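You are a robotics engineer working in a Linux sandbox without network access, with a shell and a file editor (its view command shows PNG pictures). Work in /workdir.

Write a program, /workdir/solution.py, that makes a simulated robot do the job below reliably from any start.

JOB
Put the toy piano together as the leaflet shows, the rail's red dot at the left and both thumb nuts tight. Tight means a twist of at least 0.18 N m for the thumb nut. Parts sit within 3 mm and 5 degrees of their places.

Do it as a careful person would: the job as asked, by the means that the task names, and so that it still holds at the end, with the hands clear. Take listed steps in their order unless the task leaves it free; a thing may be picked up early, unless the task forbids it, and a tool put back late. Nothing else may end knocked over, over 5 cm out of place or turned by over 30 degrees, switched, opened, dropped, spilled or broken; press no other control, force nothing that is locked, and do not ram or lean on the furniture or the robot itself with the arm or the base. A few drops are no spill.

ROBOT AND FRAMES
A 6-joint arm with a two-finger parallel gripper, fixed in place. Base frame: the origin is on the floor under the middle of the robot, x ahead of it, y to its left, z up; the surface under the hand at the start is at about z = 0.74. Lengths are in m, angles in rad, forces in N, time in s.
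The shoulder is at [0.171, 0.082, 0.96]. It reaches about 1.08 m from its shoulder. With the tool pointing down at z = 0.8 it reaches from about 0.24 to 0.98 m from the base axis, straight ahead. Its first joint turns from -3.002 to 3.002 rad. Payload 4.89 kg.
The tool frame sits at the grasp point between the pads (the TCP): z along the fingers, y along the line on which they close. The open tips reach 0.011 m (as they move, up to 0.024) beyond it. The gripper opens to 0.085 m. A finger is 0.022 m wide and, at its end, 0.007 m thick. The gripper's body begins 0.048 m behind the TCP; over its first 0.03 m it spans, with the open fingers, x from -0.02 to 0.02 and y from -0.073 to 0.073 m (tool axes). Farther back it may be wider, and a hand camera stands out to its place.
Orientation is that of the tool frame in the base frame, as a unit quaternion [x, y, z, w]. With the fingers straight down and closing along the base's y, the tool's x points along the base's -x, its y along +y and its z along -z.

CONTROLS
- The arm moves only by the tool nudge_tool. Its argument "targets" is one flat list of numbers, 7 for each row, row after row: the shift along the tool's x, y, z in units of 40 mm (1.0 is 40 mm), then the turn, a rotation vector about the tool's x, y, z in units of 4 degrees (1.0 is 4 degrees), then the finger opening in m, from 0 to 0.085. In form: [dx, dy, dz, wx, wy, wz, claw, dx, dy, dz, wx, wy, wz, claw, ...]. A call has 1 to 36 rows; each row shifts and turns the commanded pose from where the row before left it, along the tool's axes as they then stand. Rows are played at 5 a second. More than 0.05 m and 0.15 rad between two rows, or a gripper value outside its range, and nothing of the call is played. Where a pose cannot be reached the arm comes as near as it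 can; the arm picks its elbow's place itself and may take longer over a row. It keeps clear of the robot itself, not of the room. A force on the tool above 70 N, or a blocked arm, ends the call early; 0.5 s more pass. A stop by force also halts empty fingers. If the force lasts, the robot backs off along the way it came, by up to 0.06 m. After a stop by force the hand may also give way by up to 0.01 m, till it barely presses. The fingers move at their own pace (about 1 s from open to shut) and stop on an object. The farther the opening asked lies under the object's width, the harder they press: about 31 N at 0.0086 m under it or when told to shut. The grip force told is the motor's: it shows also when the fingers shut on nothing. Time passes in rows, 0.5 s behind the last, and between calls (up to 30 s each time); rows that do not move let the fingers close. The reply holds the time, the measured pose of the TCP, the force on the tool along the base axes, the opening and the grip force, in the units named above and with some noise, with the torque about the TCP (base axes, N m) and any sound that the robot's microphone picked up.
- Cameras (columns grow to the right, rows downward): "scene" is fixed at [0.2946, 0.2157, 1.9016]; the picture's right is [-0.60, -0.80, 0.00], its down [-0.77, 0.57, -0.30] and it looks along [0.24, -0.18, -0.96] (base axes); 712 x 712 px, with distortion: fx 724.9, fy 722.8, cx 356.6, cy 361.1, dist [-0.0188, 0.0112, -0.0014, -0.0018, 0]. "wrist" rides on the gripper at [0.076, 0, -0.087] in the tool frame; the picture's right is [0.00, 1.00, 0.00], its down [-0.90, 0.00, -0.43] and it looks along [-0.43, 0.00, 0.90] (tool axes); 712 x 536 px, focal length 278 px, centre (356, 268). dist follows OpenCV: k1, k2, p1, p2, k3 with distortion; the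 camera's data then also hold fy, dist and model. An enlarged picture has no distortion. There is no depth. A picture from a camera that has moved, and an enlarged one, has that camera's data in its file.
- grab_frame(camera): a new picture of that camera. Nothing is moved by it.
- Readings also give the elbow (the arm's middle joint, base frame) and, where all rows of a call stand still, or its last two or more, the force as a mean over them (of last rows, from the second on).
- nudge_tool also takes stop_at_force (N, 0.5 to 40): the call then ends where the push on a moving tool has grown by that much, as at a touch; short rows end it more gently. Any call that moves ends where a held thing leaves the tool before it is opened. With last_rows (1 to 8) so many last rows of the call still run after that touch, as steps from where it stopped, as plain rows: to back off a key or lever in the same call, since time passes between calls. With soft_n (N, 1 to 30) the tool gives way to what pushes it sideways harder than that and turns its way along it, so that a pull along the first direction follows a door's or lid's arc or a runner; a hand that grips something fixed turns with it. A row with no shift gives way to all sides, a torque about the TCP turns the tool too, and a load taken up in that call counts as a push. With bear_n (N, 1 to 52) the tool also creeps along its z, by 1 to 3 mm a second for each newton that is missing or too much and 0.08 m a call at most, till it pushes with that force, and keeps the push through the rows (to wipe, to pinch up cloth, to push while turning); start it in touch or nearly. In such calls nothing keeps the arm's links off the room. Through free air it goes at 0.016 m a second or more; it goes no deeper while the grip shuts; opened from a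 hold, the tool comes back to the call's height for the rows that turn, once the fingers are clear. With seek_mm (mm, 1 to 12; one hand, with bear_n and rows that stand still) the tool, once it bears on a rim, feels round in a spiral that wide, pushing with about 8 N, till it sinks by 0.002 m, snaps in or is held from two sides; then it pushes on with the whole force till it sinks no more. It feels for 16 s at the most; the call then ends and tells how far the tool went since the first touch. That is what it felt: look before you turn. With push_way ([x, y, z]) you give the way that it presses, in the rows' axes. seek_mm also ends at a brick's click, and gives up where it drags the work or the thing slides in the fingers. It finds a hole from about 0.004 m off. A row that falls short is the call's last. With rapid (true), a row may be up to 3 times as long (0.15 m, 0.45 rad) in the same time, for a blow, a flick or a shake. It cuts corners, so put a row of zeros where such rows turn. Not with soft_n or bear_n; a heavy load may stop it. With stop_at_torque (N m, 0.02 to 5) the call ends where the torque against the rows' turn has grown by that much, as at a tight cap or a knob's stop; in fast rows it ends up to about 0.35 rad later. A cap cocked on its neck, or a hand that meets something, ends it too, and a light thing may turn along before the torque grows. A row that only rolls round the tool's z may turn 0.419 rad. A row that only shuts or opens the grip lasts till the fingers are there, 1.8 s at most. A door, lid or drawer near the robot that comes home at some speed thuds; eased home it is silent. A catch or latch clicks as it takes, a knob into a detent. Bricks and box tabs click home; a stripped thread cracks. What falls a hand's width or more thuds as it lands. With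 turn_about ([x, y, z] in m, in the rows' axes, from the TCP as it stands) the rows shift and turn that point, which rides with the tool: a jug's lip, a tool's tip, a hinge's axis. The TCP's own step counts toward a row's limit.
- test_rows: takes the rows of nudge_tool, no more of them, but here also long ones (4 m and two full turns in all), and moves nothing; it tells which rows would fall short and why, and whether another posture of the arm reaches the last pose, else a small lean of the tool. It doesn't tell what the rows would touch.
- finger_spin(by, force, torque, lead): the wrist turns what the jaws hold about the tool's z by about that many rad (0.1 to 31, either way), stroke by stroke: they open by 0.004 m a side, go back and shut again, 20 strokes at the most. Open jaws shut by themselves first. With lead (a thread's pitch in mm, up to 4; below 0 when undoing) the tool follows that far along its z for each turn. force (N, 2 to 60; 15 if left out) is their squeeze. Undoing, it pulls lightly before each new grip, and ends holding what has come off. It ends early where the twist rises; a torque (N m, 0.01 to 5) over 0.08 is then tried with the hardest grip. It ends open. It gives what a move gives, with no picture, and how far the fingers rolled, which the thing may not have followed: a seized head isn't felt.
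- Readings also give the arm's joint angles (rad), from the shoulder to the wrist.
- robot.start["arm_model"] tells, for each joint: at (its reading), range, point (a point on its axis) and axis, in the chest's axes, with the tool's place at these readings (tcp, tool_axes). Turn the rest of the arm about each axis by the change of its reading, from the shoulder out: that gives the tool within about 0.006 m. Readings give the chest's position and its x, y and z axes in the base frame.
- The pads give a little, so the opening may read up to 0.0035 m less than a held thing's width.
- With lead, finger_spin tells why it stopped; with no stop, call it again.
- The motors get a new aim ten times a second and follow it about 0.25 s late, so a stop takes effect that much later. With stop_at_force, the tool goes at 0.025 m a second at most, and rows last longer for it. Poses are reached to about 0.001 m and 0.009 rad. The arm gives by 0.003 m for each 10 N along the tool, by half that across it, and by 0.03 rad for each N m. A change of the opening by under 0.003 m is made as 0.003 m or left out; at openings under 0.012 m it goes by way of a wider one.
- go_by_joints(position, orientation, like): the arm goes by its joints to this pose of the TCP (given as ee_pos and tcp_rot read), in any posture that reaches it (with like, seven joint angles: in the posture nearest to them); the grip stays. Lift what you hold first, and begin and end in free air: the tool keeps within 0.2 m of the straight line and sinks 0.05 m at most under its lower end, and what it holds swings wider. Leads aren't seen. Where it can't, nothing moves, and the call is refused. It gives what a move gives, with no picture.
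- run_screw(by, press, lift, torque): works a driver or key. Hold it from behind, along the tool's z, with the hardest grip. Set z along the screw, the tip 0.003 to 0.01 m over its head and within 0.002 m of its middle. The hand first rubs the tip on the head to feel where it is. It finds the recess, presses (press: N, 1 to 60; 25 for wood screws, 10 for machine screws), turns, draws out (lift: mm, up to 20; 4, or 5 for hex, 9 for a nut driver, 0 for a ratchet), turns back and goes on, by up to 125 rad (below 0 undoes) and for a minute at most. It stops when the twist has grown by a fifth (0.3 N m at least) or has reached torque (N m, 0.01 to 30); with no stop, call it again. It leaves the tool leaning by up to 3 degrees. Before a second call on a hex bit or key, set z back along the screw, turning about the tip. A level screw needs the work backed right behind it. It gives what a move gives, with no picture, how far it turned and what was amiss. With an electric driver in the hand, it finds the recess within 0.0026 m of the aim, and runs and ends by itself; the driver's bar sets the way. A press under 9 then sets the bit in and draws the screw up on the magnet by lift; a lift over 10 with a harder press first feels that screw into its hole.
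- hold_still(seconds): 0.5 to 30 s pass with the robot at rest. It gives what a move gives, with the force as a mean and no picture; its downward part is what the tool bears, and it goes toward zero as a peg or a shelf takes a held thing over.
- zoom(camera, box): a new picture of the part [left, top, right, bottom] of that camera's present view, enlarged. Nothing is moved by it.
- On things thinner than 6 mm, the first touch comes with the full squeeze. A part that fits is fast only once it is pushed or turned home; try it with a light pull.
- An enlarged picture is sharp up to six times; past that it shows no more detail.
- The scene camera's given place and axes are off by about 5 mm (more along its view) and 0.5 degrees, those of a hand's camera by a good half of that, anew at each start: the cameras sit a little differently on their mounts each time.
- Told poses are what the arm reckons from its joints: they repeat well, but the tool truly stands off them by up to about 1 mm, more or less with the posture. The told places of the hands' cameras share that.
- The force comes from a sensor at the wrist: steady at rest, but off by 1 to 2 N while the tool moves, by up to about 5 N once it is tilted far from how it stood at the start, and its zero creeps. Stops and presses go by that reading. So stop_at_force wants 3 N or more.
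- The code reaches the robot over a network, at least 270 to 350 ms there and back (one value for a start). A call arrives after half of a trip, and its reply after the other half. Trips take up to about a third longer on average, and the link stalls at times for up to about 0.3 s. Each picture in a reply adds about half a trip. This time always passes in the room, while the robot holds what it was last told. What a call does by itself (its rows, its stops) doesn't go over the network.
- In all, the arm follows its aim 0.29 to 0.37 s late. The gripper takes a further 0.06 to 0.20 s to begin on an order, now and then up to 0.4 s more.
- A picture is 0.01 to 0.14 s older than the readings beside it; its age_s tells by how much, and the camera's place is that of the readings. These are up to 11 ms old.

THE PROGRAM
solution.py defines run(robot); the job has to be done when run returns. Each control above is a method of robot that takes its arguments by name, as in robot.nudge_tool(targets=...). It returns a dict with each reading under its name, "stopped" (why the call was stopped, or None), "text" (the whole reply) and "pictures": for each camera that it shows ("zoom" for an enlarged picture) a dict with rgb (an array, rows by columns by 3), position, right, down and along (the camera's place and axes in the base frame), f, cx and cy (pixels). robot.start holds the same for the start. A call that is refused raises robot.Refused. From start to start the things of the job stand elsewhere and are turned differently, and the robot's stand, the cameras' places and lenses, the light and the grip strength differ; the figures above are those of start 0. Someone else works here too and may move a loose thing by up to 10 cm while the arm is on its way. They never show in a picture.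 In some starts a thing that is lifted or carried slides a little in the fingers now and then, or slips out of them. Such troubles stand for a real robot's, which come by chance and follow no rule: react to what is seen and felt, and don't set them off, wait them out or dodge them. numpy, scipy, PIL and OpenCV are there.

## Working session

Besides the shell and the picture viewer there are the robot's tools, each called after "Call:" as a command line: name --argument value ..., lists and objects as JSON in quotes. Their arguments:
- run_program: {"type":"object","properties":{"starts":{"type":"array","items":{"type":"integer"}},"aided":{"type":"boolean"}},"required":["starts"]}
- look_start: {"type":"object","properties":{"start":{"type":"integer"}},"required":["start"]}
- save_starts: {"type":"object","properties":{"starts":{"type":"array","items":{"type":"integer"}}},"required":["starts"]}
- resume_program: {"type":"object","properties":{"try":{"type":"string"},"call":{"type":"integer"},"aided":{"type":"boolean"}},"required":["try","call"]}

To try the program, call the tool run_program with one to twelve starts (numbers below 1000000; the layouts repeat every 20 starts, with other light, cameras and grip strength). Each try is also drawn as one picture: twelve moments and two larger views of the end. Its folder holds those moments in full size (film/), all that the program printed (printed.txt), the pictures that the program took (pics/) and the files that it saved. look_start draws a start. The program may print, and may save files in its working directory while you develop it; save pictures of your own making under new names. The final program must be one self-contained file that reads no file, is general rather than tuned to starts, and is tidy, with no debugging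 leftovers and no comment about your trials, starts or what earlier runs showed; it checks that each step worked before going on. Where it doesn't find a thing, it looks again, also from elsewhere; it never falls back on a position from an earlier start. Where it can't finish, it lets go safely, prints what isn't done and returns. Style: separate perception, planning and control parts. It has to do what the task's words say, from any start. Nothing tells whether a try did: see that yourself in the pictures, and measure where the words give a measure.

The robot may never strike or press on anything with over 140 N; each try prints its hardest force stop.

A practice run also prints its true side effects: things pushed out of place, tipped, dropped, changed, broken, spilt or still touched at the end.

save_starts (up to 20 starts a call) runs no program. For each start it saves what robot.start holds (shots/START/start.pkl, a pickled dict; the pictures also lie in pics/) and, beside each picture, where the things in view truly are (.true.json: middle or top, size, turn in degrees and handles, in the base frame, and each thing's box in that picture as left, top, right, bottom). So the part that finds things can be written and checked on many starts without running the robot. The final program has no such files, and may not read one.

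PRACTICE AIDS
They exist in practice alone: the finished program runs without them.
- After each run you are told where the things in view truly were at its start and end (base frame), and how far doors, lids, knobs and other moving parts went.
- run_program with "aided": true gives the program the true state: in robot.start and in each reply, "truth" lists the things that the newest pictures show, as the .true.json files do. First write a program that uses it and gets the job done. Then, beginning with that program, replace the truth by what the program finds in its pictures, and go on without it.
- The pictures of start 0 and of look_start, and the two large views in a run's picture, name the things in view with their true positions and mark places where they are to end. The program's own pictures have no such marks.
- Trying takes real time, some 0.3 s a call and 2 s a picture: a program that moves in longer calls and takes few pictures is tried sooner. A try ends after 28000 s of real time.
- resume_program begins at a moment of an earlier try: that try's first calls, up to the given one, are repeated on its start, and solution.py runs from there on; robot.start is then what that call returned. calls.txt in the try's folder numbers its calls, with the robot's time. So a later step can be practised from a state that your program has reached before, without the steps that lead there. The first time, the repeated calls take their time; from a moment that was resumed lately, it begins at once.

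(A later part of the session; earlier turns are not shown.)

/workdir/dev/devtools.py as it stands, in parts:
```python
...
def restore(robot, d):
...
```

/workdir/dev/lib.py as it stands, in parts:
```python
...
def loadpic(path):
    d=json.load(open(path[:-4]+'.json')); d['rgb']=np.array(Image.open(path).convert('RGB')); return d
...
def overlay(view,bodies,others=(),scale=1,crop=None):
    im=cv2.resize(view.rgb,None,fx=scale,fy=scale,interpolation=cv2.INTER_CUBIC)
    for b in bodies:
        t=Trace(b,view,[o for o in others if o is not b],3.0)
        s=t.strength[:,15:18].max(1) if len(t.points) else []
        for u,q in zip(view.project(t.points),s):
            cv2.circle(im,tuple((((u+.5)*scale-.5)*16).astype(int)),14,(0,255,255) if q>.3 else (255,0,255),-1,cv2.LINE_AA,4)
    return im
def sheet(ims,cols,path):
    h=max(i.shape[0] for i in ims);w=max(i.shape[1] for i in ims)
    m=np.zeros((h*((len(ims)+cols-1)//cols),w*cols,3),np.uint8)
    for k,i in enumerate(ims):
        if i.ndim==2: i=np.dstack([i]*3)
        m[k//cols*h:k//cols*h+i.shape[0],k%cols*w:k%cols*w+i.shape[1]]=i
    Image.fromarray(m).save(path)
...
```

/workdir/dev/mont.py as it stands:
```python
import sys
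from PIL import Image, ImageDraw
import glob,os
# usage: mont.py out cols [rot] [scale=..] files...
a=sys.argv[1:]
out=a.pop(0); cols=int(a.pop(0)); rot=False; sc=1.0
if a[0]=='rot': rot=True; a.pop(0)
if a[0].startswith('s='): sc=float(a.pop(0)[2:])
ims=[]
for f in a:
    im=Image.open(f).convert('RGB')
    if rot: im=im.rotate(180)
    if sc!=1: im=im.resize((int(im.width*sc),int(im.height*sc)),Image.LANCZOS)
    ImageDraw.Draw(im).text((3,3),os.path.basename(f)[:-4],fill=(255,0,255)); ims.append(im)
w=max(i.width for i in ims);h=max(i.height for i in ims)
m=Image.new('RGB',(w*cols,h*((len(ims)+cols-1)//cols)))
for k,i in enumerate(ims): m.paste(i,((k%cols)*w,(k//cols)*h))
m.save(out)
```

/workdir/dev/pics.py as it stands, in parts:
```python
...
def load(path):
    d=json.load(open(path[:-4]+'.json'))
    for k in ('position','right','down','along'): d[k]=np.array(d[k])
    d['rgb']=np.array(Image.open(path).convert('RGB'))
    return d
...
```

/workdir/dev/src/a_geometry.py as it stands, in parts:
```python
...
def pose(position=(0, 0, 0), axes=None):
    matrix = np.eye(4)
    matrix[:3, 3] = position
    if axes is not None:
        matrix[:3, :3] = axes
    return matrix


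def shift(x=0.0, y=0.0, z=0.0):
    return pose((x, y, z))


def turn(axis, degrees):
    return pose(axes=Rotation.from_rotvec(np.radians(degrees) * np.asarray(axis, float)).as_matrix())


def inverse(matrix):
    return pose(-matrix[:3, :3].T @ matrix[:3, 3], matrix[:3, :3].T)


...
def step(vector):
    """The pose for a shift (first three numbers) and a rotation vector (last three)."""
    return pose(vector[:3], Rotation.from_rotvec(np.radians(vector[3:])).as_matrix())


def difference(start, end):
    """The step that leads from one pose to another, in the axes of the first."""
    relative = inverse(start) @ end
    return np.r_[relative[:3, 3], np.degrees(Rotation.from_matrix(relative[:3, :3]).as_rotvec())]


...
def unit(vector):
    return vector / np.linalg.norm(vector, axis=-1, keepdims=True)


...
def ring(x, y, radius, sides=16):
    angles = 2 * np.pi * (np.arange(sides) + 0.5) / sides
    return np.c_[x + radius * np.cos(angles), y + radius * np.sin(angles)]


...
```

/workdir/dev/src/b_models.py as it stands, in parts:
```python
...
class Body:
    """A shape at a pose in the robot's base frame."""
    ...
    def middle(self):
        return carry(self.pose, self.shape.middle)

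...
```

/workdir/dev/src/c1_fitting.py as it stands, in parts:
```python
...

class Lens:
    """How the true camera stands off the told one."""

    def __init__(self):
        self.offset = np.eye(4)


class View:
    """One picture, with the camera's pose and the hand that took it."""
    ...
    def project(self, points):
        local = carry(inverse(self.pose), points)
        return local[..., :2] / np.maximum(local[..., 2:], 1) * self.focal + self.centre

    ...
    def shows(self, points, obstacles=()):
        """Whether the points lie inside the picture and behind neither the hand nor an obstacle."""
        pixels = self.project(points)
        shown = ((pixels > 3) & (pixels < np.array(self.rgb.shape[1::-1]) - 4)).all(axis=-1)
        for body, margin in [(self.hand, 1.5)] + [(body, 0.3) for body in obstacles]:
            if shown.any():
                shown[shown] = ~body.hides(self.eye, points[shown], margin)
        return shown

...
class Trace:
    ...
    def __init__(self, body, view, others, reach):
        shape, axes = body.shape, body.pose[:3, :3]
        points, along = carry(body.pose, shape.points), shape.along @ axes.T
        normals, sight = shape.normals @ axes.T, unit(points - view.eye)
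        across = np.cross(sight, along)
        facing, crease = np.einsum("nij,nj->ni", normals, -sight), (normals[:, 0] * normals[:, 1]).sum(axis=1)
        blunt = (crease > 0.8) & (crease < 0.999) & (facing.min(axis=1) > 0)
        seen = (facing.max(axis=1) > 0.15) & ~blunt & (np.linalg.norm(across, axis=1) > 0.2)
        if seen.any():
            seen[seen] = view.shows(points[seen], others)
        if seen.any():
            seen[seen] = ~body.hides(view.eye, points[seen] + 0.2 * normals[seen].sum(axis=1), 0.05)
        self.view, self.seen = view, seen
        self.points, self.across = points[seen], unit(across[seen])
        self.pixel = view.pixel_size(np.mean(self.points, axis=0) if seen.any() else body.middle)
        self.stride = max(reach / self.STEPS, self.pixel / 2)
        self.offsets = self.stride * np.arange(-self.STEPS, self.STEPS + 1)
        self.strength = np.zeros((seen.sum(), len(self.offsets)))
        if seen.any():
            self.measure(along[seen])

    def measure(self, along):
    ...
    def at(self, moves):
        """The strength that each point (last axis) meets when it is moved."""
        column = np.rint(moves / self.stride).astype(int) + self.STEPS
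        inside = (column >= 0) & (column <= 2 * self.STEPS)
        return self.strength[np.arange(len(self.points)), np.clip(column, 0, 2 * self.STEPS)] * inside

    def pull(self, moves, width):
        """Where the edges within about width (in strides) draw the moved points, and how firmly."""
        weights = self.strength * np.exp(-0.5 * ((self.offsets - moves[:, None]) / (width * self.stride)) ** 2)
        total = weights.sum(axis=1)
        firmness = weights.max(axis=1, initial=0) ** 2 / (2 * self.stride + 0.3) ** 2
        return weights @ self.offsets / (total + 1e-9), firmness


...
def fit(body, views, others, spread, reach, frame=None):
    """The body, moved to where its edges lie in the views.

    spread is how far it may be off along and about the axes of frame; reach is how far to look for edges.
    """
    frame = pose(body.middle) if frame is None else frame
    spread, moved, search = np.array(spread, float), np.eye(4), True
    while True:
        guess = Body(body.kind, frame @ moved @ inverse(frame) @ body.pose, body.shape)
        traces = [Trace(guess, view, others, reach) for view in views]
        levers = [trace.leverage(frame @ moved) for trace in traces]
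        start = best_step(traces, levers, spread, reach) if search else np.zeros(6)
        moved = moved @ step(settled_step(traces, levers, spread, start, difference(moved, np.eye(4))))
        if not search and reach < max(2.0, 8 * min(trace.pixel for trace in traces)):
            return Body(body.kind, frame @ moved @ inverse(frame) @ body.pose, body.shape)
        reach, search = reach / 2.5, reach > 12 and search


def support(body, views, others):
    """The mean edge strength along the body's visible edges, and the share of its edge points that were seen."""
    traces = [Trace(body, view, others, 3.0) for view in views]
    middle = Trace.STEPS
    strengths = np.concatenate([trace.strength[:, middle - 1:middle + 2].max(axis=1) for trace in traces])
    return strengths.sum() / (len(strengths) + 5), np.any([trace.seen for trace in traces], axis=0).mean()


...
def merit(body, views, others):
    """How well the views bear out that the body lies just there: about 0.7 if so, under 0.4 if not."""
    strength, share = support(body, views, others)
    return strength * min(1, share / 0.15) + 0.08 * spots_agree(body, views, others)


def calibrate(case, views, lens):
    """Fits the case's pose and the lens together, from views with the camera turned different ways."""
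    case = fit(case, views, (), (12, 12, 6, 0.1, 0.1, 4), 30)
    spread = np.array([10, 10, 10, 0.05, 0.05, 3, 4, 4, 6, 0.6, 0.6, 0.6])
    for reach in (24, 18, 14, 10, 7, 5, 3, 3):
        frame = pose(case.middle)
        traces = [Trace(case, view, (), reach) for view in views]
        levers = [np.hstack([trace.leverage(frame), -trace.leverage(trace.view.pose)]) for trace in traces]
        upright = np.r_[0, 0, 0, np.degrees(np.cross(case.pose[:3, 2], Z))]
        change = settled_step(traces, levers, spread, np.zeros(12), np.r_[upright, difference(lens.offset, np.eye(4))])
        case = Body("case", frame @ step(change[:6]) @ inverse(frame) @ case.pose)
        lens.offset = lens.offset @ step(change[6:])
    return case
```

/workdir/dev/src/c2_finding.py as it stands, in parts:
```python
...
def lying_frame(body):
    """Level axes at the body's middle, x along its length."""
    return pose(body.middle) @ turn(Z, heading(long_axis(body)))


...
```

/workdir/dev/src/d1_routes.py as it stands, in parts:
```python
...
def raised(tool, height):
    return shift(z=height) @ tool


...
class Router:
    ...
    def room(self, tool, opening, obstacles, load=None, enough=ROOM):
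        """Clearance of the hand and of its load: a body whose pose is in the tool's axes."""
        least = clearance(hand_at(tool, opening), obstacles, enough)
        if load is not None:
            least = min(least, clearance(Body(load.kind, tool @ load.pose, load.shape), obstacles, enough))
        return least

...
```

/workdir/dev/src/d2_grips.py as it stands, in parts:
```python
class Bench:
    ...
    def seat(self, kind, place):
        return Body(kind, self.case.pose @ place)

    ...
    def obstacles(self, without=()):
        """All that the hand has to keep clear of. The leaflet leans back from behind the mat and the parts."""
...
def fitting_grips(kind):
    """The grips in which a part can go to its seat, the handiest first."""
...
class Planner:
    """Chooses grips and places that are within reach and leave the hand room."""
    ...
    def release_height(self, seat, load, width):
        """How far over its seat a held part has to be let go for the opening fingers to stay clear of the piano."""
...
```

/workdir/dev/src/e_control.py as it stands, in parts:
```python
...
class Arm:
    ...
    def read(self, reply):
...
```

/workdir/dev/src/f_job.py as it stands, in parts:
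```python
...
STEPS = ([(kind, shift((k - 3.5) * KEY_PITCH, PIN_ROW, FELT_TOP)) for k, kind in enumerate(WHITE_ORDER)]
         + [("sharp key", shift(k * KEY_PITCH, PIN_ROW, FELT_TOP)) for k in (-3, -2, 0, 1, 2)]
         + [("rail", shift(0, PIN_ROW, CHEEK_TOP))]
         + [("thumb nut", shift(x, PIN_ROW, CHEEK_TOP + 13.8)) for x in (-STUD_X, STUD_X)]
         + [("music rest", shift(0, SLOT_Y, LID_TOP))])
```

```bash
cd /workdir; d=$(ls -d runs/* | tail -1); cat $d/notes.txt; cd $d/pics; python3 /workdir/dev/mont.py /tmp/m.png 3 s=.7 $(ls *zoom.png | tail -3)
```

```text
36 == 0 right-notched key
38 seen right-notched key 0.99 [-0.1 -0.5 0.5 -0.7 1.4 0.0]
41 take [0.05 -0.00 -0.20 -0.00 0.24 0.00] 0.10 [-0.4 -0.2 1.0]
44   held 0.94 [0.1 -0.1 -0.5 0.1 0.3 0.1] [-0.30 -0.50 0.30]
44   case 0.55 [-0.20 0.10 -0.03 0.00 -0.00 0.10]
44 STATE held0
50   held 0.77 [0.3 -0.0 -0.7 0.1 -2.1 -0.0] [-0.40 -0.20 0.00]
50   case 0.49 [-0.08 0.20 0.01 0.00 -0.00 0.09]
50   aim [-0.8 -0.2 22.5 2.1 0.0 0.2]
51   at [0.4 -0.2 17.0 0.1 0.0 -0.2] [-2.3 0.4 1.8] [0.05 -0.11 0.06]
52   at [0.4 -0.2 16.2 -0.0 0.0 0.2] [-5.0 -0.9 2.5] [-0.06 -0.06 -0.06]
53   at [0.0 -0.2 15.5 0.1 -0.1 -0.1] [-3.9 -0.8 1.9] [-0.02 -0.14 -0.05]
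54   at [0.1 -0.2 14.5 -0.1 -0.1 -0.2] [-5.5 -0.4 4.1] [0.01 0.00 -0.04]
55   held 0.85 [-0.2 0.0 -0.1 0.1 -3.2 0.2] [-5.5 -0.4 4.1]
55   at [0.2 0.4 19.2 3.1 -0.2 -0.3]
58   check 0.98 [0.4 -0.2 0.9 -0.4 0.3 -0.2]
58 STATE 0
58 == 1 twin-notched key
60 seen twin-notched key 0.85 [1.6 -3.4 3.8 0.7 -4.5 -0.0]
63 take [0.04 -0.00 0.19 -0.00 0.38 -0.00] 0.10 [-0.20 0.00 0.50]
66   held 0.62 [-2.1 0.0 -0.8 -0.2 -1.2 0.2] [0.2 0.6 0.2]
66   case 0.72 [-0.15 -0.08 -0.00 0.00 0.00 -0.00]
66 STATE held1
67    STOP stopped in row 5: the force on the tool changed by as much as was asked; the commanded pose now lies on the row's line, as far along as the tool got
69   held 0.81 [-0.1 0.0 -0.7 -0.2 -2.3 -0.0] [-0.2 0.1 1.7]
69   case 0.64 [-0.02 0.18 0.00 0.00 -0.00 0.08]
69   aim [-0.2 1.3 23.2 2.3 0.3 0.1]
70   at [-0.0 -0.5 16.9 -0.2 0.0 -0.0] [-0.9 -0.2 0.7] [-0.01 -0.14 0.00]
71   at [0.1 -0.5 16.4 0.0 -0.1 -0.0] [-0.4 -0.5 1.1] [-0.03 -0.12 -0.05]
72   at [0.0 -0.8 15.2 -0.3 -0.1 -0.0] [-5.9 -0.7 4.8] [-0.05 0.02 -0.03]
73   at [0.1 -0.8 15.4 0.0 -0.1 -0.1] [-6.5 -0.7 8.5] [-0.06 0.12 -0.04]
74   held 0.80 [-0.2 -0.1 -0.1 -0.0 -2.8 0.2] [-6.5 -0.7 8.5]
74   at [-0.1 -0.3 19.4 2.8 -0.0 -0.3]
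77   check 0.93 [0.6 -0.1 0.5 -0.3 0.4 -0.8]
77 STATE 1
77 == 2 left-notched key
79 seen left-notched key 0.98 [-0.2 -0.6 -0.2 -0.7 0.1 -0.0]
82 take [-0.5 -0.0 -0.2 0.0 -0.1 -0.0] 0.10 [-0.4 0.2 0.9]
85   held 0.71 [0.3 -0.1 -1.0 0.4 -1.4 0.0] [-0.20 0.40 0.00]
85   case 0.73 [0.11 -0.07 -0.08 0.00 -0.00 -0.01]
85 STATE held2
91   held 0.92 [0.0 -0.0 0.4 0.2 1.8 0.1] [-0.20 0.00 -0.20]
91   case 0.75 [-0.10 0.06 0.00 0.00 -0.00 0.01]
91   aim [-0.4 0.0 17.0 -1.5 -0.5 0.2]
92   at [1.0 0.2 17.8 0.1 -0.0 -0.2] [-0.40 0.40 0.10] [-0.05 -0.04 0.02]
93   at [0.4 -0.8 16.1 0.3 -0.0 -0.2] [-0.6 0.4 0.1] [-0.05 -0.08 0.02]
94   at [0.3 -0.9 15.2 -0.4 0.2 0.1] [-6.1 0.1 2.8] [-0.04 -0.06 -0.01]
95   at [-0.2 -0.0 14.1 -0.2 -0.3 -0.0] [-6.6 -1.0 2.6] [-0.03 -0.04 -0.05]
96   held 0.80 [-0.0 0.0 -0.5 0.1 -3.7 0.1] [-6.6 -1.0 2.6]
96   at [-0.3 0.5 19.0 3.4 -0.2 -0.1]
99   check 0.89 [0.8 0.1 3.4 0.5 0.3 -0.9]
99 STATE 2
99 == 3 right-notched key
```

View /tmp/m.png

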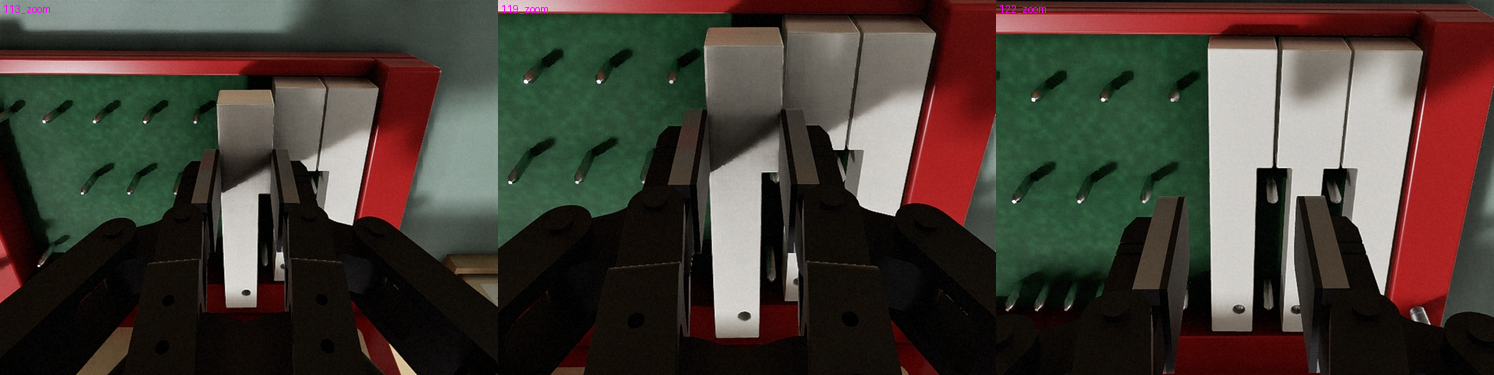

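```bash
cd /workdir; cat > /tmp/t.py <<'E'
exec(open('/workdir/dev/lib.py').read())
R='/workdir/runs/013_start0/'
d=pickle.load(open(R+'state_2.pkl','rb')); lens=Lens(); lens.offset=d['lens']; case=Body('case',d['case'][1])
fs=sorted(glob.glob(R+'pics/*zoom.png')); print([f[-12:-9] for f in fs])
g=fitting_grips('right-notched key')[0]
for k in range(3):
  kind,place=STEPS[k]; solids=[case]+[Body(a,case.pose@b) for a,b in STEPS[:k]]
  for j in (1,2,3,4):
    f=fs[5*k+j]; v=View(loadpic(f),22.2 if j<4 else 27.2,lens); res=[]
    for p in (-6,-4,-2,0,2):
        pads=v.tool@shift(z=20)
        if j<4: b=Body(kind,pads@turn(Y,p)@inverse(pads)@v.tool@inverse(g.tool)); b=fit(b,[v],solids,(3,.5,2,1.5,2,1.5),5,pads)
        else: b=fit(Body(kind,raised(case.pose@place,-p)),[v],solids,(1,1,3,3,2,1),5)
        res.append((merit(b,[v],solids),difference(case.pose@place,b.pose)))
    print(f[-12:-9],' | '.join(f'{m:.2f} y{q[1]:.1f} z{q[2]:.1f} p{q[3]:.1f}' for m,q in res))
E
OMP_NUM_THREADS=1 python3 /tmp/t.py; grep -n "^\(4[4-9]\|5[0-5]\) " runs/013_start0/trace.txt | cut -c1-200
```

```text
['046', '049', '057', '064', '070', '073', '076', '083', '087', '093', '096', '099', '106', '113', '119', '122']
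049 0.12 y-29.3 z49.8 p6.3 | 0.13 y-29.8 z47.0 p4.3 | 0.14 y-30.2 z44.3 p2.3 | 0.15 y-30.8 z41.6 p0.3 | 0.14 y-31.2 z39.0 p-1.7
057 0.78 y1.1 z42.7 p4.7 | 0.69 y0.8 z39.6 p2.2 | 0.71 y0.6 z39.3 p1.6 | 0.73 y0.4 z39.1 p1.2 | 0.73 y0.3 z39.1 p1.0
064 0.77 y0.3 z25.4 p4.9 | 0.73 y0.1 z22.8 p2.7 | 0.77 y-0.1 z22.6 p2.2 | 0.94 y-0.4 z19.4 p0.2 | 0.95 y-0.5 z19.4 p-0.0
070 0.34 y-0.7 z6.5 p2.2 | 0.31 y-0.5 z3.8 p1.4 | 0.32 y-0.4 z2.5 p1.1 | 0.31 y-0.3 z0.8 p0.6 | 0.31 y-0.1 z-0.9 p0.2
076 0.14 y-28.8 z48.0 p6.4 | 0.15 y-29.0 z45.3 p4.4 | 0.15 y-29.2 z42.7 p2.4 | 0.17 y-29.6 z40.0 p0.4 | 0.16 y-30.4 z37.3 p-1.6
083 0.56 y-3.0 z41.6 p5.4 | 0.72 y1.4 z40.0 p3.7 | 0.61 y1.1 z38.0 p2.1 | 0.59 y0.8 z36.3 p0.6 | 0.66 y0.3 z33.7 p-1.4
087 0.73 y1.6 z26.3 p5.0 | 0.77 y-5.7 z25.5 p4.5 | 0.75 y1.3 z21.4 p1.4 | 0.81 y1.1 z19.4 p0.3 | 0.81 y0.9 z19.4 p-0.1
093 0.36 y-0.8 z5.0 p2.0 | 0.31 y-0.7 z3.4 p1.6 | 0.30 y-0.5 z1.7 p1.2 | 0.30 y-0.4 z-0.0 p0.8 | 0.27 y-0.1 z-1.9 p0.4
099 0.12 y-30.1 z48.9 p6.2 | 0.12 y-30.0 z46.3 p4.2 | 0.12 y-30.5 z43.5 p2.2 | 0.11 y-31.1 z40.8 p0.2 | 0.13 y-30.9 z38.2 p-1.9
106 0.65 y1.2 z42.4 p5.2 | 0.66 y0.9 z38.9 p2.4 | 0.71 y0.7 z38.6 p1.7 | 0.72 y0.6 z38.4 p1.3 | 0.72 y0.4 z38.3 p1.1
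113 0.69 y1.0 z23.7 p3.7 | 0.71 y0.7 z20.4 p1.2 | 0.79 y0.5 z20.1 p0.6 | 0.82 y0.3 z19.9 p0.2 | 0.92 y0.0 z16.9 p-1.6
119 0.45 y0.5 z9.0 p-1.7 | 0.29 y-0.5 z6.0 p1.6 | 0.29 y-0.4 z2.3 p1.4 | 0.29 y-0.3 z0.6 p1.0 | 0.28 y-0.1 z-1.1 p0.5
7:45 nudge_tool 5 [0.6 0.0 17.4] [-0.22 -0.25 0.26] 13.20 -> [565.1 107.6 817.7] 22.30 [-0.10 0.00 0.20] [0.02 -0.01 0.02] None{'stop_at_force': 5}
8:46 nudge_tool 1 [0.0 -0.5 -0.5] [-0.22 -0.25 -0.20] 13.20 -> [565.0 106.6 818.3] 22.30 [-0.5 0.6 -0.2] [-0.08 -0.06 -0.01] None{}
9:47 nudge_tool 1 [-0.1 0.5 0.1] [-0.11 0.44 -0.20] 13.20 -> [565.6 107.3 818.4] 22.30 [0.00 0.20 -0.10] [-0.03 0.01 0.01] None{}
10:48 nudge_tool 1 [0.5 -0.2 0.2] [0.23 -0.02 0.26] 13.20 -> [564.9 106.3 818.3] 22.30 [-0.20 0.10 0.00] [0.01 -0.01 0.01] None{}
11:49 nudge_tool 1 [-0.2 0.8 0.1] [-0.22 -0.37 -0.20] 13.20 -> [564.6 107.9 818.1] 22.30 [-0.40 -0.20 0.00] [0.04 -0.05 0.01] None{}
12:51 nudge_tool 1 [-1.3 -0.6 2.8] [0.0 2.1 0.2] 13.20 -> [565.7 107.1 815.2] 22.30 [-2.3 0.4 1.8] [0.05 -0.11 0.06] None{}
13:52 nudge_tool 1 [-0.3 0.2 0.9] [0.04 0.10 -0.17] 13.20 -> [565.8 106.7 814.5] 22.30 [-5.0 -0.9 2.5] [-0.06 -0.06 -0.06] None{}
14:53 nudge_tool 1 [-0.2 0.6 1.2] [0.04 -0.01 0.17] 13.20 -> [565.7 107.4 813.7] 22.30 [-3.9 -0.8 1.9] [-0.02 -0.14 -0.05] None{}
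15:54 nudge_tool 1 [-0.3 -0.1 1.4] [-0.07 0.10 -0.06] 13.20 -> [565.8 107.5 813.0] 22.30 [-5.5 -0.4 4.1] [0.01 0.00 -0.04] None{}
```

```bash
cd /workdir; cat > /tmp/bench_fit.py <<'E'
exec(open('/workdir/dev/lib.py').read())
R='/workdir/runs/013_start0/'
d=pickle.load(open(R+'state_2.pkl','rb')); lens=Lens(); lens.offset=d['lens']; case=Body('case',d['case'][1])
d0=pickle.load(open('/workdir/runs/012_start0/state_survey.pkl','rb')); loose=[Body(a,b) for a,b,_ in d0['loose']]
fs=sorted(glob.glob(R+'pics/*zoom.png'))[1:]
g=fitting_grips('right-notched key')[0]
cases=[]
for k in range(3):
  kind,place=STEPS[k]; solids=[case]+[Body(a,case.pose@b) for a,b in STEPS[:k]]
  for j in range(5):
    f=fs[5*k+j]; v=View(loadpic(f),[40,22.2,22.2,22.2,27.2][j],lens)
    if j==0:
        b=min(loose,key=lambda b:np.linalg.norm(b.middle-v.tool[:3,3])); cases.append((f,v,b,[case]+[o for o in loose if o is not b],(3,3,2,3,2,3),lying_frame(b)))
    elif j<4: cases.append((f,v,Body(kind,v.tool@inverse(g.tool)),solids,(3,.5,2,1.5,4,1.5),v.tool@shift(z=20)))
    else: b=Body(kind,case.pose@place); cases.append((f,v,b,solids,(1,1,3,3,2,1),pose(b.middle)))
def evaluate(n=6,show=True):
    rng=np.random.default_rng(1); t=time.time(); ok=[]
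    for f,v,b,solids,spread,fr in cases:
        res=[]
        for i in range(n):
            st=step(rng.normal(size=6)*spread*.5); fr2=fr@st
            r=fit(Body(b.kind,fr2@inverse(fr)@b.pose),[v],solids,spread,8,fr2); res.append((merit(r,[v],solids),difference(b.pose,r.pose)))
        m,q=max(res,key=lambda a:a[0]); ok+=[np.abs(r-q).max()<.6 for _,r in res]
        if show: print(f[-12:-9],q.round(1),' '.join(f'{a:.2f}' for a,_ in res), f'{max(np.abs(r-q).max() for _,r in res):.1f}')
    print('ok',np.mean(ok),'time',(time.time()-t)/len(ok))
E
cat > /tmp/t.py <<'E'
exec(open('/tmp/bench_fit.py').read())
evaluate(show=False)
def best_step(traces, levers, spread, reach):
    random = np.random.default_rng(0)
    count = max(1, sum(len(lever) for lever in levers))
    information = sum(lever.T @ lever for lever in levers) / count / (reach / 2.5) ** 2 + np.diag(spread ** -2.0)
    steps = np.zeros((1,len(spread))); covariance=np.linalg.inv(information)
    steps = np.vstack([steps, random.multivariate_normal(steps[0], covariance, 1500)])
    def score(steps): return sum(trace.at(steps @ lever.T).sum(axis=1) for trace, lever in zip(traces, levers)) / count - 0.004 * ((steps / spread) ** 2).sum(axis=1)
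    s=score(steps); o=np.argsort(-s)[:POP]; steps,s=steps[o],s[o]
    for _ in range(GEN):
        a,b=random.integers(POP,size=(2,POP)); c=np.argsort(-s)[random.integers(POP//5,size=POP)]
        F=random.uniform(0.2,0.9,(POP,1))
        trial=steps+F*(steps[c]-steps)*(random.random((POP,1))<PB)+F*(steps[a]-steps[b])
        t=score(trial); better=t>s; steps[better]=trial[better]; s[better]=t[better]
    return steps[s.argmax()]
for POP,GEN,PB in ((100,25,1),(100,50,1),(200,40,1),(100,60,.5)):
    print(POP,GEN,PB); evaluate(show=POP==200)
E
OMP_NUM_THREADS=1 python3 /tmp/t.py
```

```text
ok 0.3111111111111111 time 0.023936274316575794
100 25 1
ok 0.37777777777777777 time 0.02672892411549886
100 50 1
ok 0.34444444444444444 time 0.029349801275465222
200 40 1
049 [-0.1 -0.1  0.1 -0.4  1.6  0. ] 0.94 0.95 0.95 0.94 0.94 0.95 1.5
057 [ 0.3 -0.2  3.5  1.2 -0.3 -0.1] 0.71 0.71 0.72 0.69 0.73 0.74 1.0
064 [ 0.1 -0.2  0.7  0.   0.2 -0. ] 0.77 0.76 0.78 0.95 0.77 0.76 3.2
070 [ 0.5  0.8  5.7  3.6 -0.4 -0.3] 0.80 0.90 0.87 0.79 0.81 0.82 1.8
073 [ 0.5 -0.1  0.9 -0.4  0.4 -0.2] 0.98 0.98 0.98 0.96 0.98 0.98 0.6
076 [ 0.4 -0.2  0.1 -0.3 -0.5  0. ] 0.94 0.96 0.95 0.94 0.95 0.96 2.1
083 [ 0.   2.7  5.1  2.9  0.8 -0.2] 0.63 0.71 0.61 0.62 0.66 0.63 5.4
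087 [ 0.3  2.9  6.5  3.4 -0.1 -0.2] 0.75 0.73 0.77 0.76 0.78 0.79 7.1
093 [ 0.5  4.   9.4  6.2  0.7 -0.4] 0.78 0.56 0.78 0.79 0.78 0.82 4.6
096 [ 0.7 -0.2  0.6 -0.4 -0.1 -0.8] 0.93 0.94 0.93 0.94 0.94 0.94 0.9
099 [-0.1 -0.3 -0.5 -0.4 -0.2 -0. ] 0.94 0.94 0.93 0.94 0.94 0.94 1.2
106 [ 0.2 -0.8  2.7  0.9 -0.7 -0.1] 0.71 0.72 0.71 0.71 0.71 0.71 0.7
113 [ 0.1 -1.  -0.1 -0.5  0.  -0. ] 0.92 0.81 0.81 0.80 0.82 0.67 4.1
119 [ 0.4 -0.1  2.3  1.7 -0.6 -0.2] 0.80 0.80 0.95 0.79 0.80 0.78 3.4
122 [ 0.9 -0.7  1.7 -1.1 -0.2 -0.8] 0.95 0.96 0.96 0.96 0.90 0.95 1.8
ok 0.35555555555555557 time 0.03180534839630127
100 60 0.5
ok 0.28888888888888886 time 0.03235987822214762
```

```bash
cd /workdir; cat > /tmp/t.py <<'E'
exec(open('/tmp/bench_fit.py').read())
ims=[]
for i in (1,2,6):
    f,v,b,solids,spread,fr=cases[i]
    r=fit(b,[v],solids,spread,8,fr); print(merit(r,[v],solids),merit(b,[v],solids),difference(b.pose,r.pose))
    c=v.project(r.middle[None])[0]*3
    for q in (b,r): ims.append(overlay(v,[q],solids,scale=3)[300:1500,int(c[0])-150:int(c[0])+150])
sheet(ims,6,'/tmp/m.png')
E
OMP_NUM_THREADS=1 python3 /tmp/t.py
```

```text
0.9420819 0.89464575 [ 0.29 -0.04  0.32 -0.07 -0.12 -0.11]
0.9444735 0.86869156 [ 0.25 -0.04  0.6   0.15 -0.05 -0.09]
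0.62567055 0.6107443 [ 0.19  2.68  3.78  2.1   0.28 -0.21]
```

View /tmp/m.png

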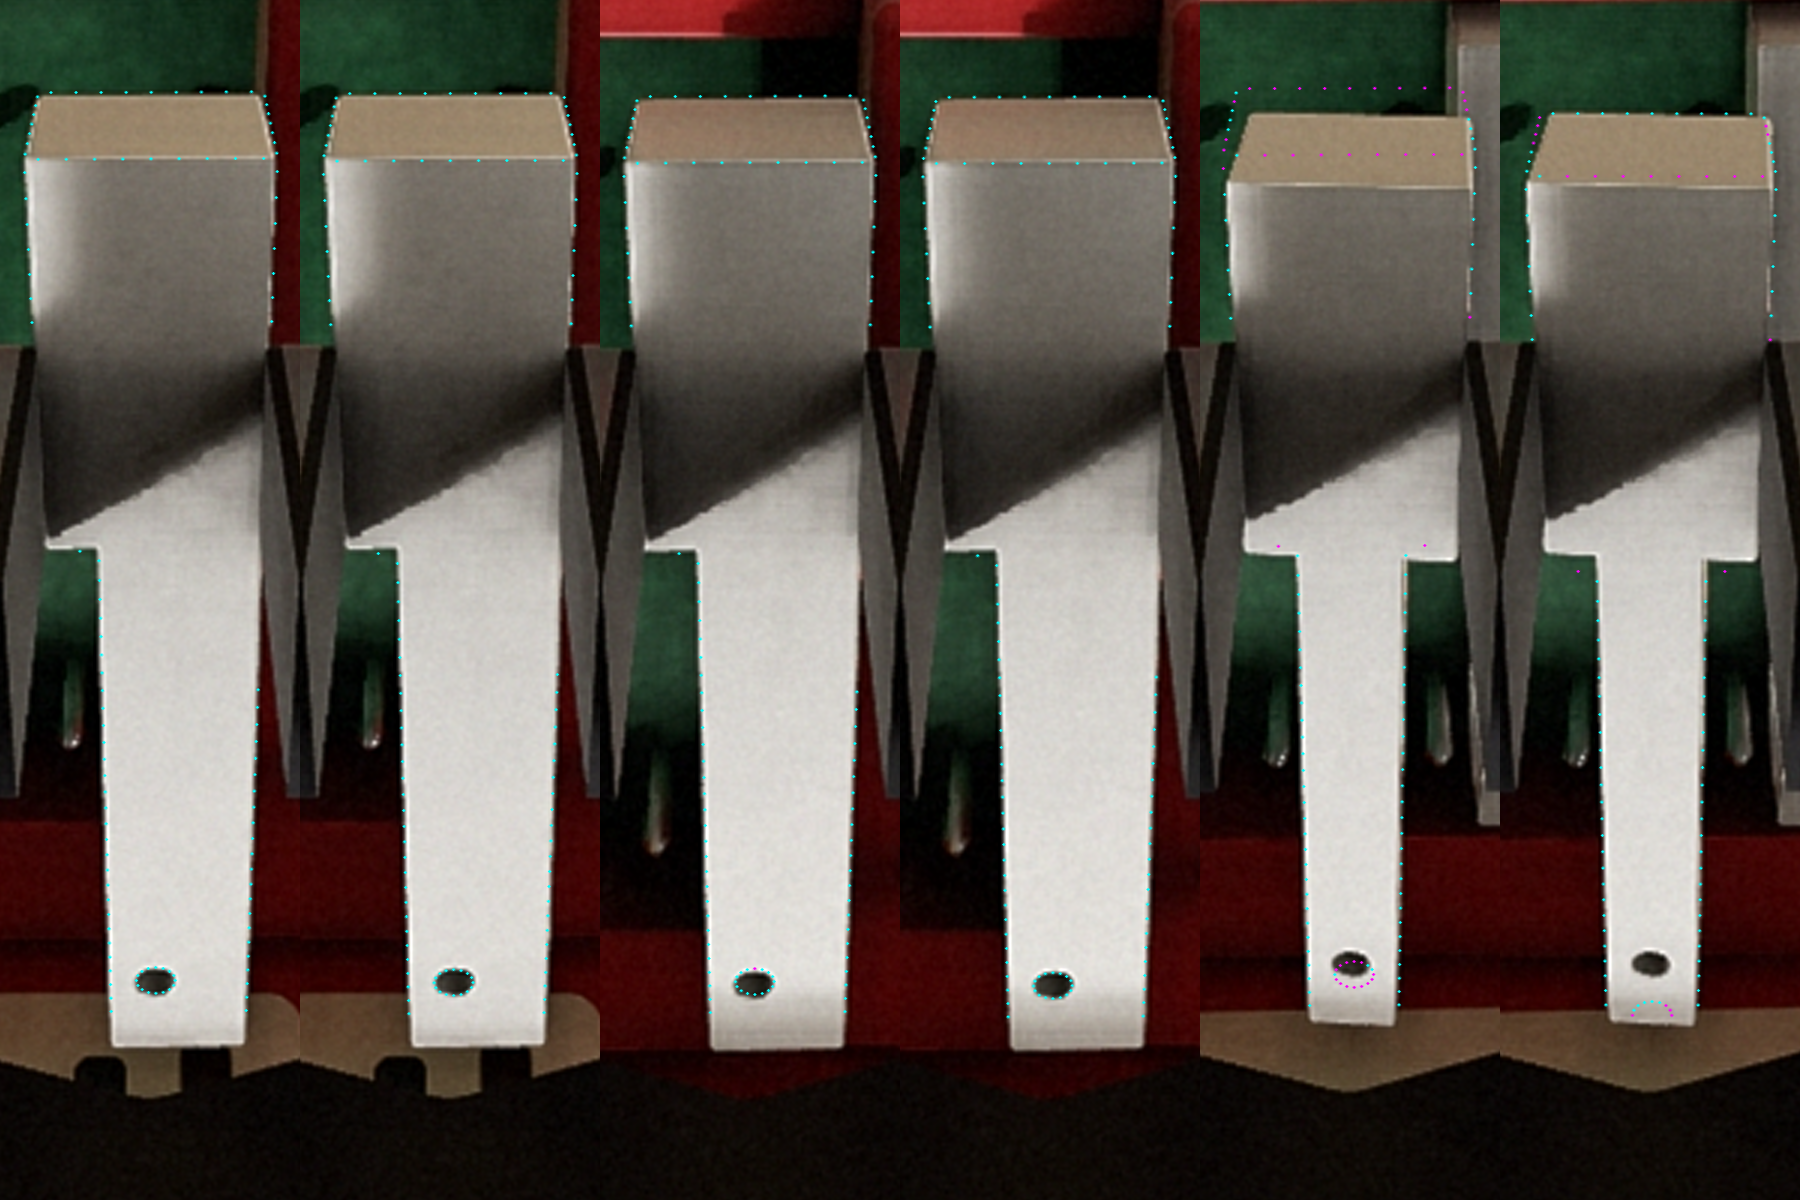

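```bash
cd /workdir; python3 - <<'E'
p='dev/src/c1_fitting.py'; s=open(p).read()
s=s.replace("""        self.strength = np.zeros((seen.sum(), len(self.offsets)))
        if seen.any():
            self.measure(along[seen])
""","""        self.strength, self.weights = np.zeros((seen.sum(), len(self.offsets))), np.ones(seen.sum())
        if seen.any():
            self.measure(along[seen])
            self.weigh()

    def weigh(self):
        \"\"\"Points on edges that run in a rare direction count for more.\"\"\"
        flat = unit(self.across @ self.view.pose[:3, :2])
        samples = unit(ring(0, 0, 1, 36)[:18])
        likeness = (flat @ samples.T) ** 16
        crowd = (likeness @ likeness.sum(axis=0)) / likeness.sum(axis=1)
        self.weights = (crowd + BAL[0]) ** -BAL[1]
        self.weights /= self.weights.mean()
""")
s=s.replace('''np.clip(column, 0, 2 * self.STEPS)] * inside''','''np.clip(column, 0, 2 * self.STEPS)] * inside * self.weights''')
s=s.replace("firmness = weights.max(axis=1, initial=0) ** 2 /","firmness = self.weights * weights.max(axis=1, initial=0) ** 2 /")
s=s.replace("trace.strength[:, middle - 1:middle + 2].max(axis=1) for","trace.weights * trace.strength[:, middle - 1:middle + 2].max(axis=1) for")
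s=s.replace("class Lens:","BAL=[8,1.0]\nclass Lens:")
open(p,'w').write(s)
E
cat > /tmp/t.py <<'E'
exec(open('/tmp/bench_fit.py').read())
old=best_step
def de(traces, levers, spread, reach):
    random = np.random.default_rng(0)
    count = max(1, sum(len(lever) for lever in levers))
    information = sum(lever.T @ lever for lever in levers) / count / (reach / 2.5) ** 2 + np.diag(spread ** -2.0)
    steps = np.zeros((1,len(spread))); covariance=np.linalg.inv(information)
    steps = np.vstack([steps, random.multivariate_normal(steps[0], covariance, 1500)])
    def score(steps): return sum(trace.at(steps @ lever.T).sum(axis=1) for trace, lever in zip(traces, levers)) / count - 0.004 * ((steps / spread) ** 2).sum(axis=1)
    s=score(steps); o=np.argsort(-s)[:POP]; steps,s=steps[o],s[o]
    for _ in range(GEN):
        a,b=random.integers(POP,size=(2,POP)); c=np.argsort(-s)[random.integers(POP//5,size=POP)]
        F=random.uniform(0.2,0.9,(POP,1))
        trial=steps+F*(steps[c]-steps)+F*(steps[a]-steps[b])
        t=score(trial); better=t>s; steps[better]=trial[better]; s[better]=t[better]
    return steps[s.argmax()]
POP,GEN=150,30
for BAL[:] in ((8,0),(8,.5),(8,1),(20,1)):
  for best_step in (old,de):
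    print(BAL,best_step.__name__,end=' '); evaluate(show=BAL==[8,1] and best_step is de)
E
OMP_NUM_THREADS=1 python3 /tmp/t.py
```

```text
[8, 0] best_step ok 0.3111111111111111 time 0.024694042735629612
[8, 0] de ok 0.28888888888888886 time 0.028971918423970542
[8, 0.5] best_step ok 0.4111111111111111 time 0.02383344438340929
[8, 0.5] de ok 0.4 time 0.027672333187527126
[8, 1] best_step ok 0.4666666666666667 time 0.024491222699483235
[8, 1] de 049 [-0.1  0.  -0.  -0.3  1.7  0. ] 0.95 0.95 0.95 0.95 0.95 0.95 1.5
057 [ 0.  -0.1  0.3 -0.2  0.5 -0. ] 0.94 0.95 0.96 0.94 0.96 0.96 0.8
064 [ 0.3  0.2  0.4  0.3 -0.5 -0.1] 0.94 0.70 0.94 0.94 0.72 0.94 3.4
070 [ 0.5  0.9  5.6  3.8 -0.4 -0.2] 0.74 0.87 0.79 0.85 0.77 0.77 1.9
073 [ 0.5 -0.   0.8 -0.2  0.4 -0.2] 0.97 0.97 0.97 0.97 0.97 0.97 0.6
076 [ 0.4 -0.1  0.  -0.2 -0.4  0. ] 0.94 0.96 0.95 0.95 0.95 0.96 1.8
083 [ 0.1  2.9  7.   4.4  0.9 -0.3] 0.61 0.68 0.60 0.51 0.64 0.62 7.4
087 [ 0.4  3.6  3.1  2.3  0.6 -0.3] 0.82 0.74 0.80 0.78 0.75 0.76 7.5
093 [ 0.4  4.2  8.4  6.   0.7 -0.4] 0.77 0.77 0.76 0.77 0.76 0.79 4.6
096 [ 0.8  0.   0.4 -0.2 -0.1 -0.8] 0.94 0.94 0.94 0.93 0.94 0.94 1.0
099 [-0.1 -0.2 -0.6 -0.3 -0.1 -0. ] 0.94 0.94 0.93 0.94 0.94 0.94 0.9
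106 [ 0.3 -0.9 -0.5 -0.6 -0.7 -0.1] 0.64 0.93 0.64 0.92 0.93 0.93 3.3
113 [ 0.3 -0.9 -0.3 -0.5 -0.4 -0.1] 0.91 0.91 0.92 0.91 0.91 0.91 0.7
119 [ 0.5 -0.   2.2  1.8 -0.6 -0.2] 0.74 0.73 0.94 0.94 0.73 0.93 3.2
122 [ 1.1 -0.5  1.4 -0.9 -0.8 -0.9] 0.94 0.94 0.94 0.94 0.94 0.93 1.5
ok 0.4666666666666667 time 0.030730361408657498
[20, 1] best_step ok 0.45555555555555555 time 0.024756142828199598
[20, 1] de ok 0.4444444444444444 time 0.030224627918667264
```

```bash
cd /workdir; python3 - <<'E'
p='dev/src/c1_fitting.py'; s=open(p).read()
s=s.replace("[(self.hand, 1.5)]","[(self.hand, HM[0])]").replace("BAL=[8,1.0]","BAL=[8,1.0]; HM=[0.4]")
s=s.replace('''def calibrate(''','''def search(body, views, others, spread, frame, tries=10):
    """The best of several fits from scattered guesses: (merit, body). The nearer of two like fits wins."""
    random, spread = np.random.default_rng(0), np.array(spread, float)

    def attempt(start, scale, reach):
        guess = Body(body.kind, frame @ step(start) @ inverse(frame) @ body.pose, body.shape)
        found = fit(guess, views, others, scale * spread, reach, frame @ step(start))
        moved = difference(frame, found.pose @ inverse(body.pose) @ frame)
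        value = merit(found, views, others)
        return value - 0.006 * ((moved / spread) ** 2).sum(), value, moved, found

    score = operator.itemgetter(0)
    best = max([attempt(np.zeros(6), 0.2, 3)]
               + [attempt(k / tries * spread * random.normal(size=6), 1, 8) for k in range(tries)], key=score)
    best = max([best] + [attempt(best[2] + 0.3 * spread * random.normal(size=6), 0.5, 5) for _ in range(tries // 2)],
               key=score)
    return best[1], best[3]


def calibrate(''')
s=s.replace("spread, moved, search = np","spread, moved, searching = np").replace("if search else","if searching else").replace("if not search and","if not searching and").replace("reach, search = reach / 2.5, reach > 12 and search","reach, searching = reach / 2.5, reach > 12 and searching")
open(p,'w').write(s)
E
cat > /tmp/t.py <<'E'
exec(open('/tmp/bench_fit.py').read())
for HM[0] in (1.5,.4,0): print(HM,end=' '); evaluate(show=False)
HM[0]=.4
rng=np.random.default_rng(1); t=time.time()
for f,v,b,solids,spread,fr in cases:
    res=[]
    for i in range(4):
        st=step(rng.normal(size=6)*spread*.5*(i>0)); fr2=fr@st
        m,r=search(Body(b.kind,fr2@inverse(fr)@b.pose),[v],solids,spread,fr2); res.append((m,difference(b.pose,r.pose)))
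    print(f[-12:-9],res[0][1].round(1),' '.join(f'{a:.2f}' for a,_ in res), f'{max(np.abs(r-res[0][1]).max() for _,r in res):.1f}')
print((time.time()-t)/60)
E
OMP_NUM_THREADS=1 python3 /tmp/t.py
```

```text
[1.5] ok 0.4666666666666667 time 0.025933249791463216
[0.4] ok 0.5444444444444444 time 0.026425480842590332
[0] ok 0.5444444444444444 time 0.027106992403666177
049 [-0.  -0.1  0.1 -0.4  1.3  0. ] 0.95 0.95 0.95 0.95 0.6
057 [ 0.1  0.   0.4  0.   0.2 -0.1] 0.97 0.96 0.96 0.96 0.3
064 [ 0.1 -0.   0.6  0.2  0.3 -0.1] 0.96 0.95 0.95 0.95 0.6
070 [ 0.6  1.4  5.4  4.4 -0.8 -0.2] 0.92 0.93 0.90 0.90 0.6
073 [ 0.7 -0.2  1.  -0.4 -0.2 -0.3] 0.97 0.97 0.97 0.97 0.6
076 [ 0.6 -0.2  0.1 -0.3 -0.9  0. ] 0.96 0.96 0.96 0.96 0.7
083 [-0.   2.3 -3.4 -2.1  1.3 -0.4] 0.86 0.86 0.85 0.87 1.0
087 [ 0.   3.4  2.9  2.1  0.8 -0.3] 0.86 0.86 0.82 0.86 2.3
093 [ 0.6  4.4  7.7  6.   0.7 -0.5] 0.83 0.77 0.77 0.83 5.0
096 [ 0.7  0.1  0.3 -0.1  0.1 -0.8] 0.94 0.94 0.94 0.94 0.3
099 [-0.2 -0.4 -0.5 -0.4  0.  -0. ] 0.94 0.94 0.94 0.94 0.4
106 [ 0.3 -0.7 -0.5 -0.3 -0.3 -0.1] 0.94 0.95 0.94 0.94 1.7
113 [ 0.2 -0.8 -0.2 -0.2 -0.3 -0.1] 0.93 0.93 0.92 0.93 1.0
119 [ 0.4 -0.   2.2  1.9 -0.3 -0.2] 0.95 0.95 0.94 0.94 0.3
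122 [ 0.9 -0.5  1.4 -0.9 -0.3 -0.9] 0.95 0.95 0.95 0.95 0.5
0.39037102460861206
```

```bash
cd /workdir; cat > /tmp/t.py <<'E'
exec(open('/workdir/dev/lib.py').read())
exec(open('/workdir/dev/devtools.py').read())
c=restore(None,pickle.load(open('/workdir/runs/013_start0/state_2.pkl','rb'))); b=c.bench
for x in b.loose: print(x.kind,difference(b.case.pose,x.pose),round(float(x.worth),2))
pl=Planner(c.router,b); seat=b.seat(*STEPS[3])
g=fitting_grips(seat.kind)[0]; print(pl.release_height(seat,inverse(g.tool),g.width))
for h in (6,9,12): print({o.kind:c.router.room(raised(seat.pose@g.tool,h),27,[o]) for o in b.obstacles() if c.router.room(raised(seat.pose@g.tool,h),27,[o])<3})
E
OMP_NUM_THREADS=1 python3 /tmp/t.py
```

```text
rail [328.6  56.3   0.6   1.4   0.1   5.3] 0.96
twin-notched key [323.  -18.9   0.6  -0.2  -0.    1.6] 0.98
left-notched key [-325.   -16.3    0.5    0.4    0.4    1.7] 0.98
plain key [272.4 -18.6   0.7   0.2   0.1  -2.4] 0.94
twin-notched key [-269.5  -16.7    0.3   -0.3   -0.3   -2.4] 0.93
plain key [ 209.  -115.1    8.  -125.6   -3.4 -128.5] 0.74
sharp key [-446.7  -38.     0.1   -0.2    1.3    0.5] 0.88
sharp key [-375.5 -252.6   -8.5   -0.     0.2 -146.2] 0.87
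sharp key [-383.9  -64.1    0.7   -0.6   -0.4 -176.6] 0.86
sharp key [ 311.3 -228.5   -8.1    0.2   -1.5  -56. ] 0.85
sharp key [418.9 -76.8   0.2   0.4   0.1  12.3] 0.84
thumb nut [-349.3   69.3   -0.2   -1.3   -0.    14.5] 0.88
thumb nut [-249.7  105.8   -0.4   -2.5   -0.6   60.1] 0.8
music rest [-239.2   49.8    0.6   -0.1   -0.2   -0.3] 0.95
7.0
{'left-notched key': np.float64(0.27884810150683137)}
{}
{}
```

```bash
cd /workdir; cat /tmp/t7.py /tmp/r7.sh; ls runs/012_start0/pics/*.png | head -20 | xargs -n1 basename | tr '\n' ' '
```

```text
exec(open('/workdir/dev/lib.py').read())
for k in map(int,sys.argv[1:]):
    case,views=survey_data(k); t=time.time()
    mat=find_mat(views,case); print('==',k,end='')
    ch=Chart(case.pose,(-580,580),(-340,170),1.5); others=[case]; ws=[]
    for fam in FAMILIES:
        found=find_parts(fam,fam.count,ch,views,mat,others)
        if len(found)<fam.count: print('   MISSING',fam.kinds[0])
        ws.append('%.2f'%min([b.value for b in found]+[1]))
        for b in found:
            T=min(truth(k),key=lambda t:np.linalg.norm(np.array(t['centre'])*1000-b.middle)); d=b.middle-np.array(T['centre'])*1000
            ok=np.abs(d).max()<2.5 and T['name'][:5].replace('key r','rail')==b.kind[:5] and abs(wrapped(heading(b.pose[:3,0])-T['yaw']))<3 or b.kind=='thumb nut' and b.pose[2,2]>.99
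            if not ok: print('  %.2f %-18s'%(b.value,b.kind),carry(inverse(case.pose),b.middle).round(),'up',b.pose[2,:3].round(2),*((T['name'][:8],d.round(1),round(wrapped(heading(b.pose[:3,0])-T['yaw'])),T['tilt']) if np.linalg.norm(d)<15 else ()))
        others+=found
    print('  ',*ws,round(time.time()-t),'s')
export OMP_NUM_THREADS=1 OPENBLAS_NUM_THREADS=1; (python3 /tmp/t7.py 127 128 135 136 > /tmp/o1 2>&1 &  python3 /tmp/t7.py 109 125 132 102 >/tmp/o2 2>&1; wait); cat /tmp/o1 /tmp/o2 | cut -c1-130
000_scene.png 000_wrist.png 002_wrist.png 005_zoom.png 007_zoom.png 010_zoom.png 012_zoom.png 015_zoom.png 018_zoom.png 020_zoom.png 023_zoom.png 025_zoom.png 028_zoom.png 030_zoom.png 033_zoom.png 035_zoom.png 038_zoom.png 040_zoom.png 043_zoom.png 045_zoom.png 
```

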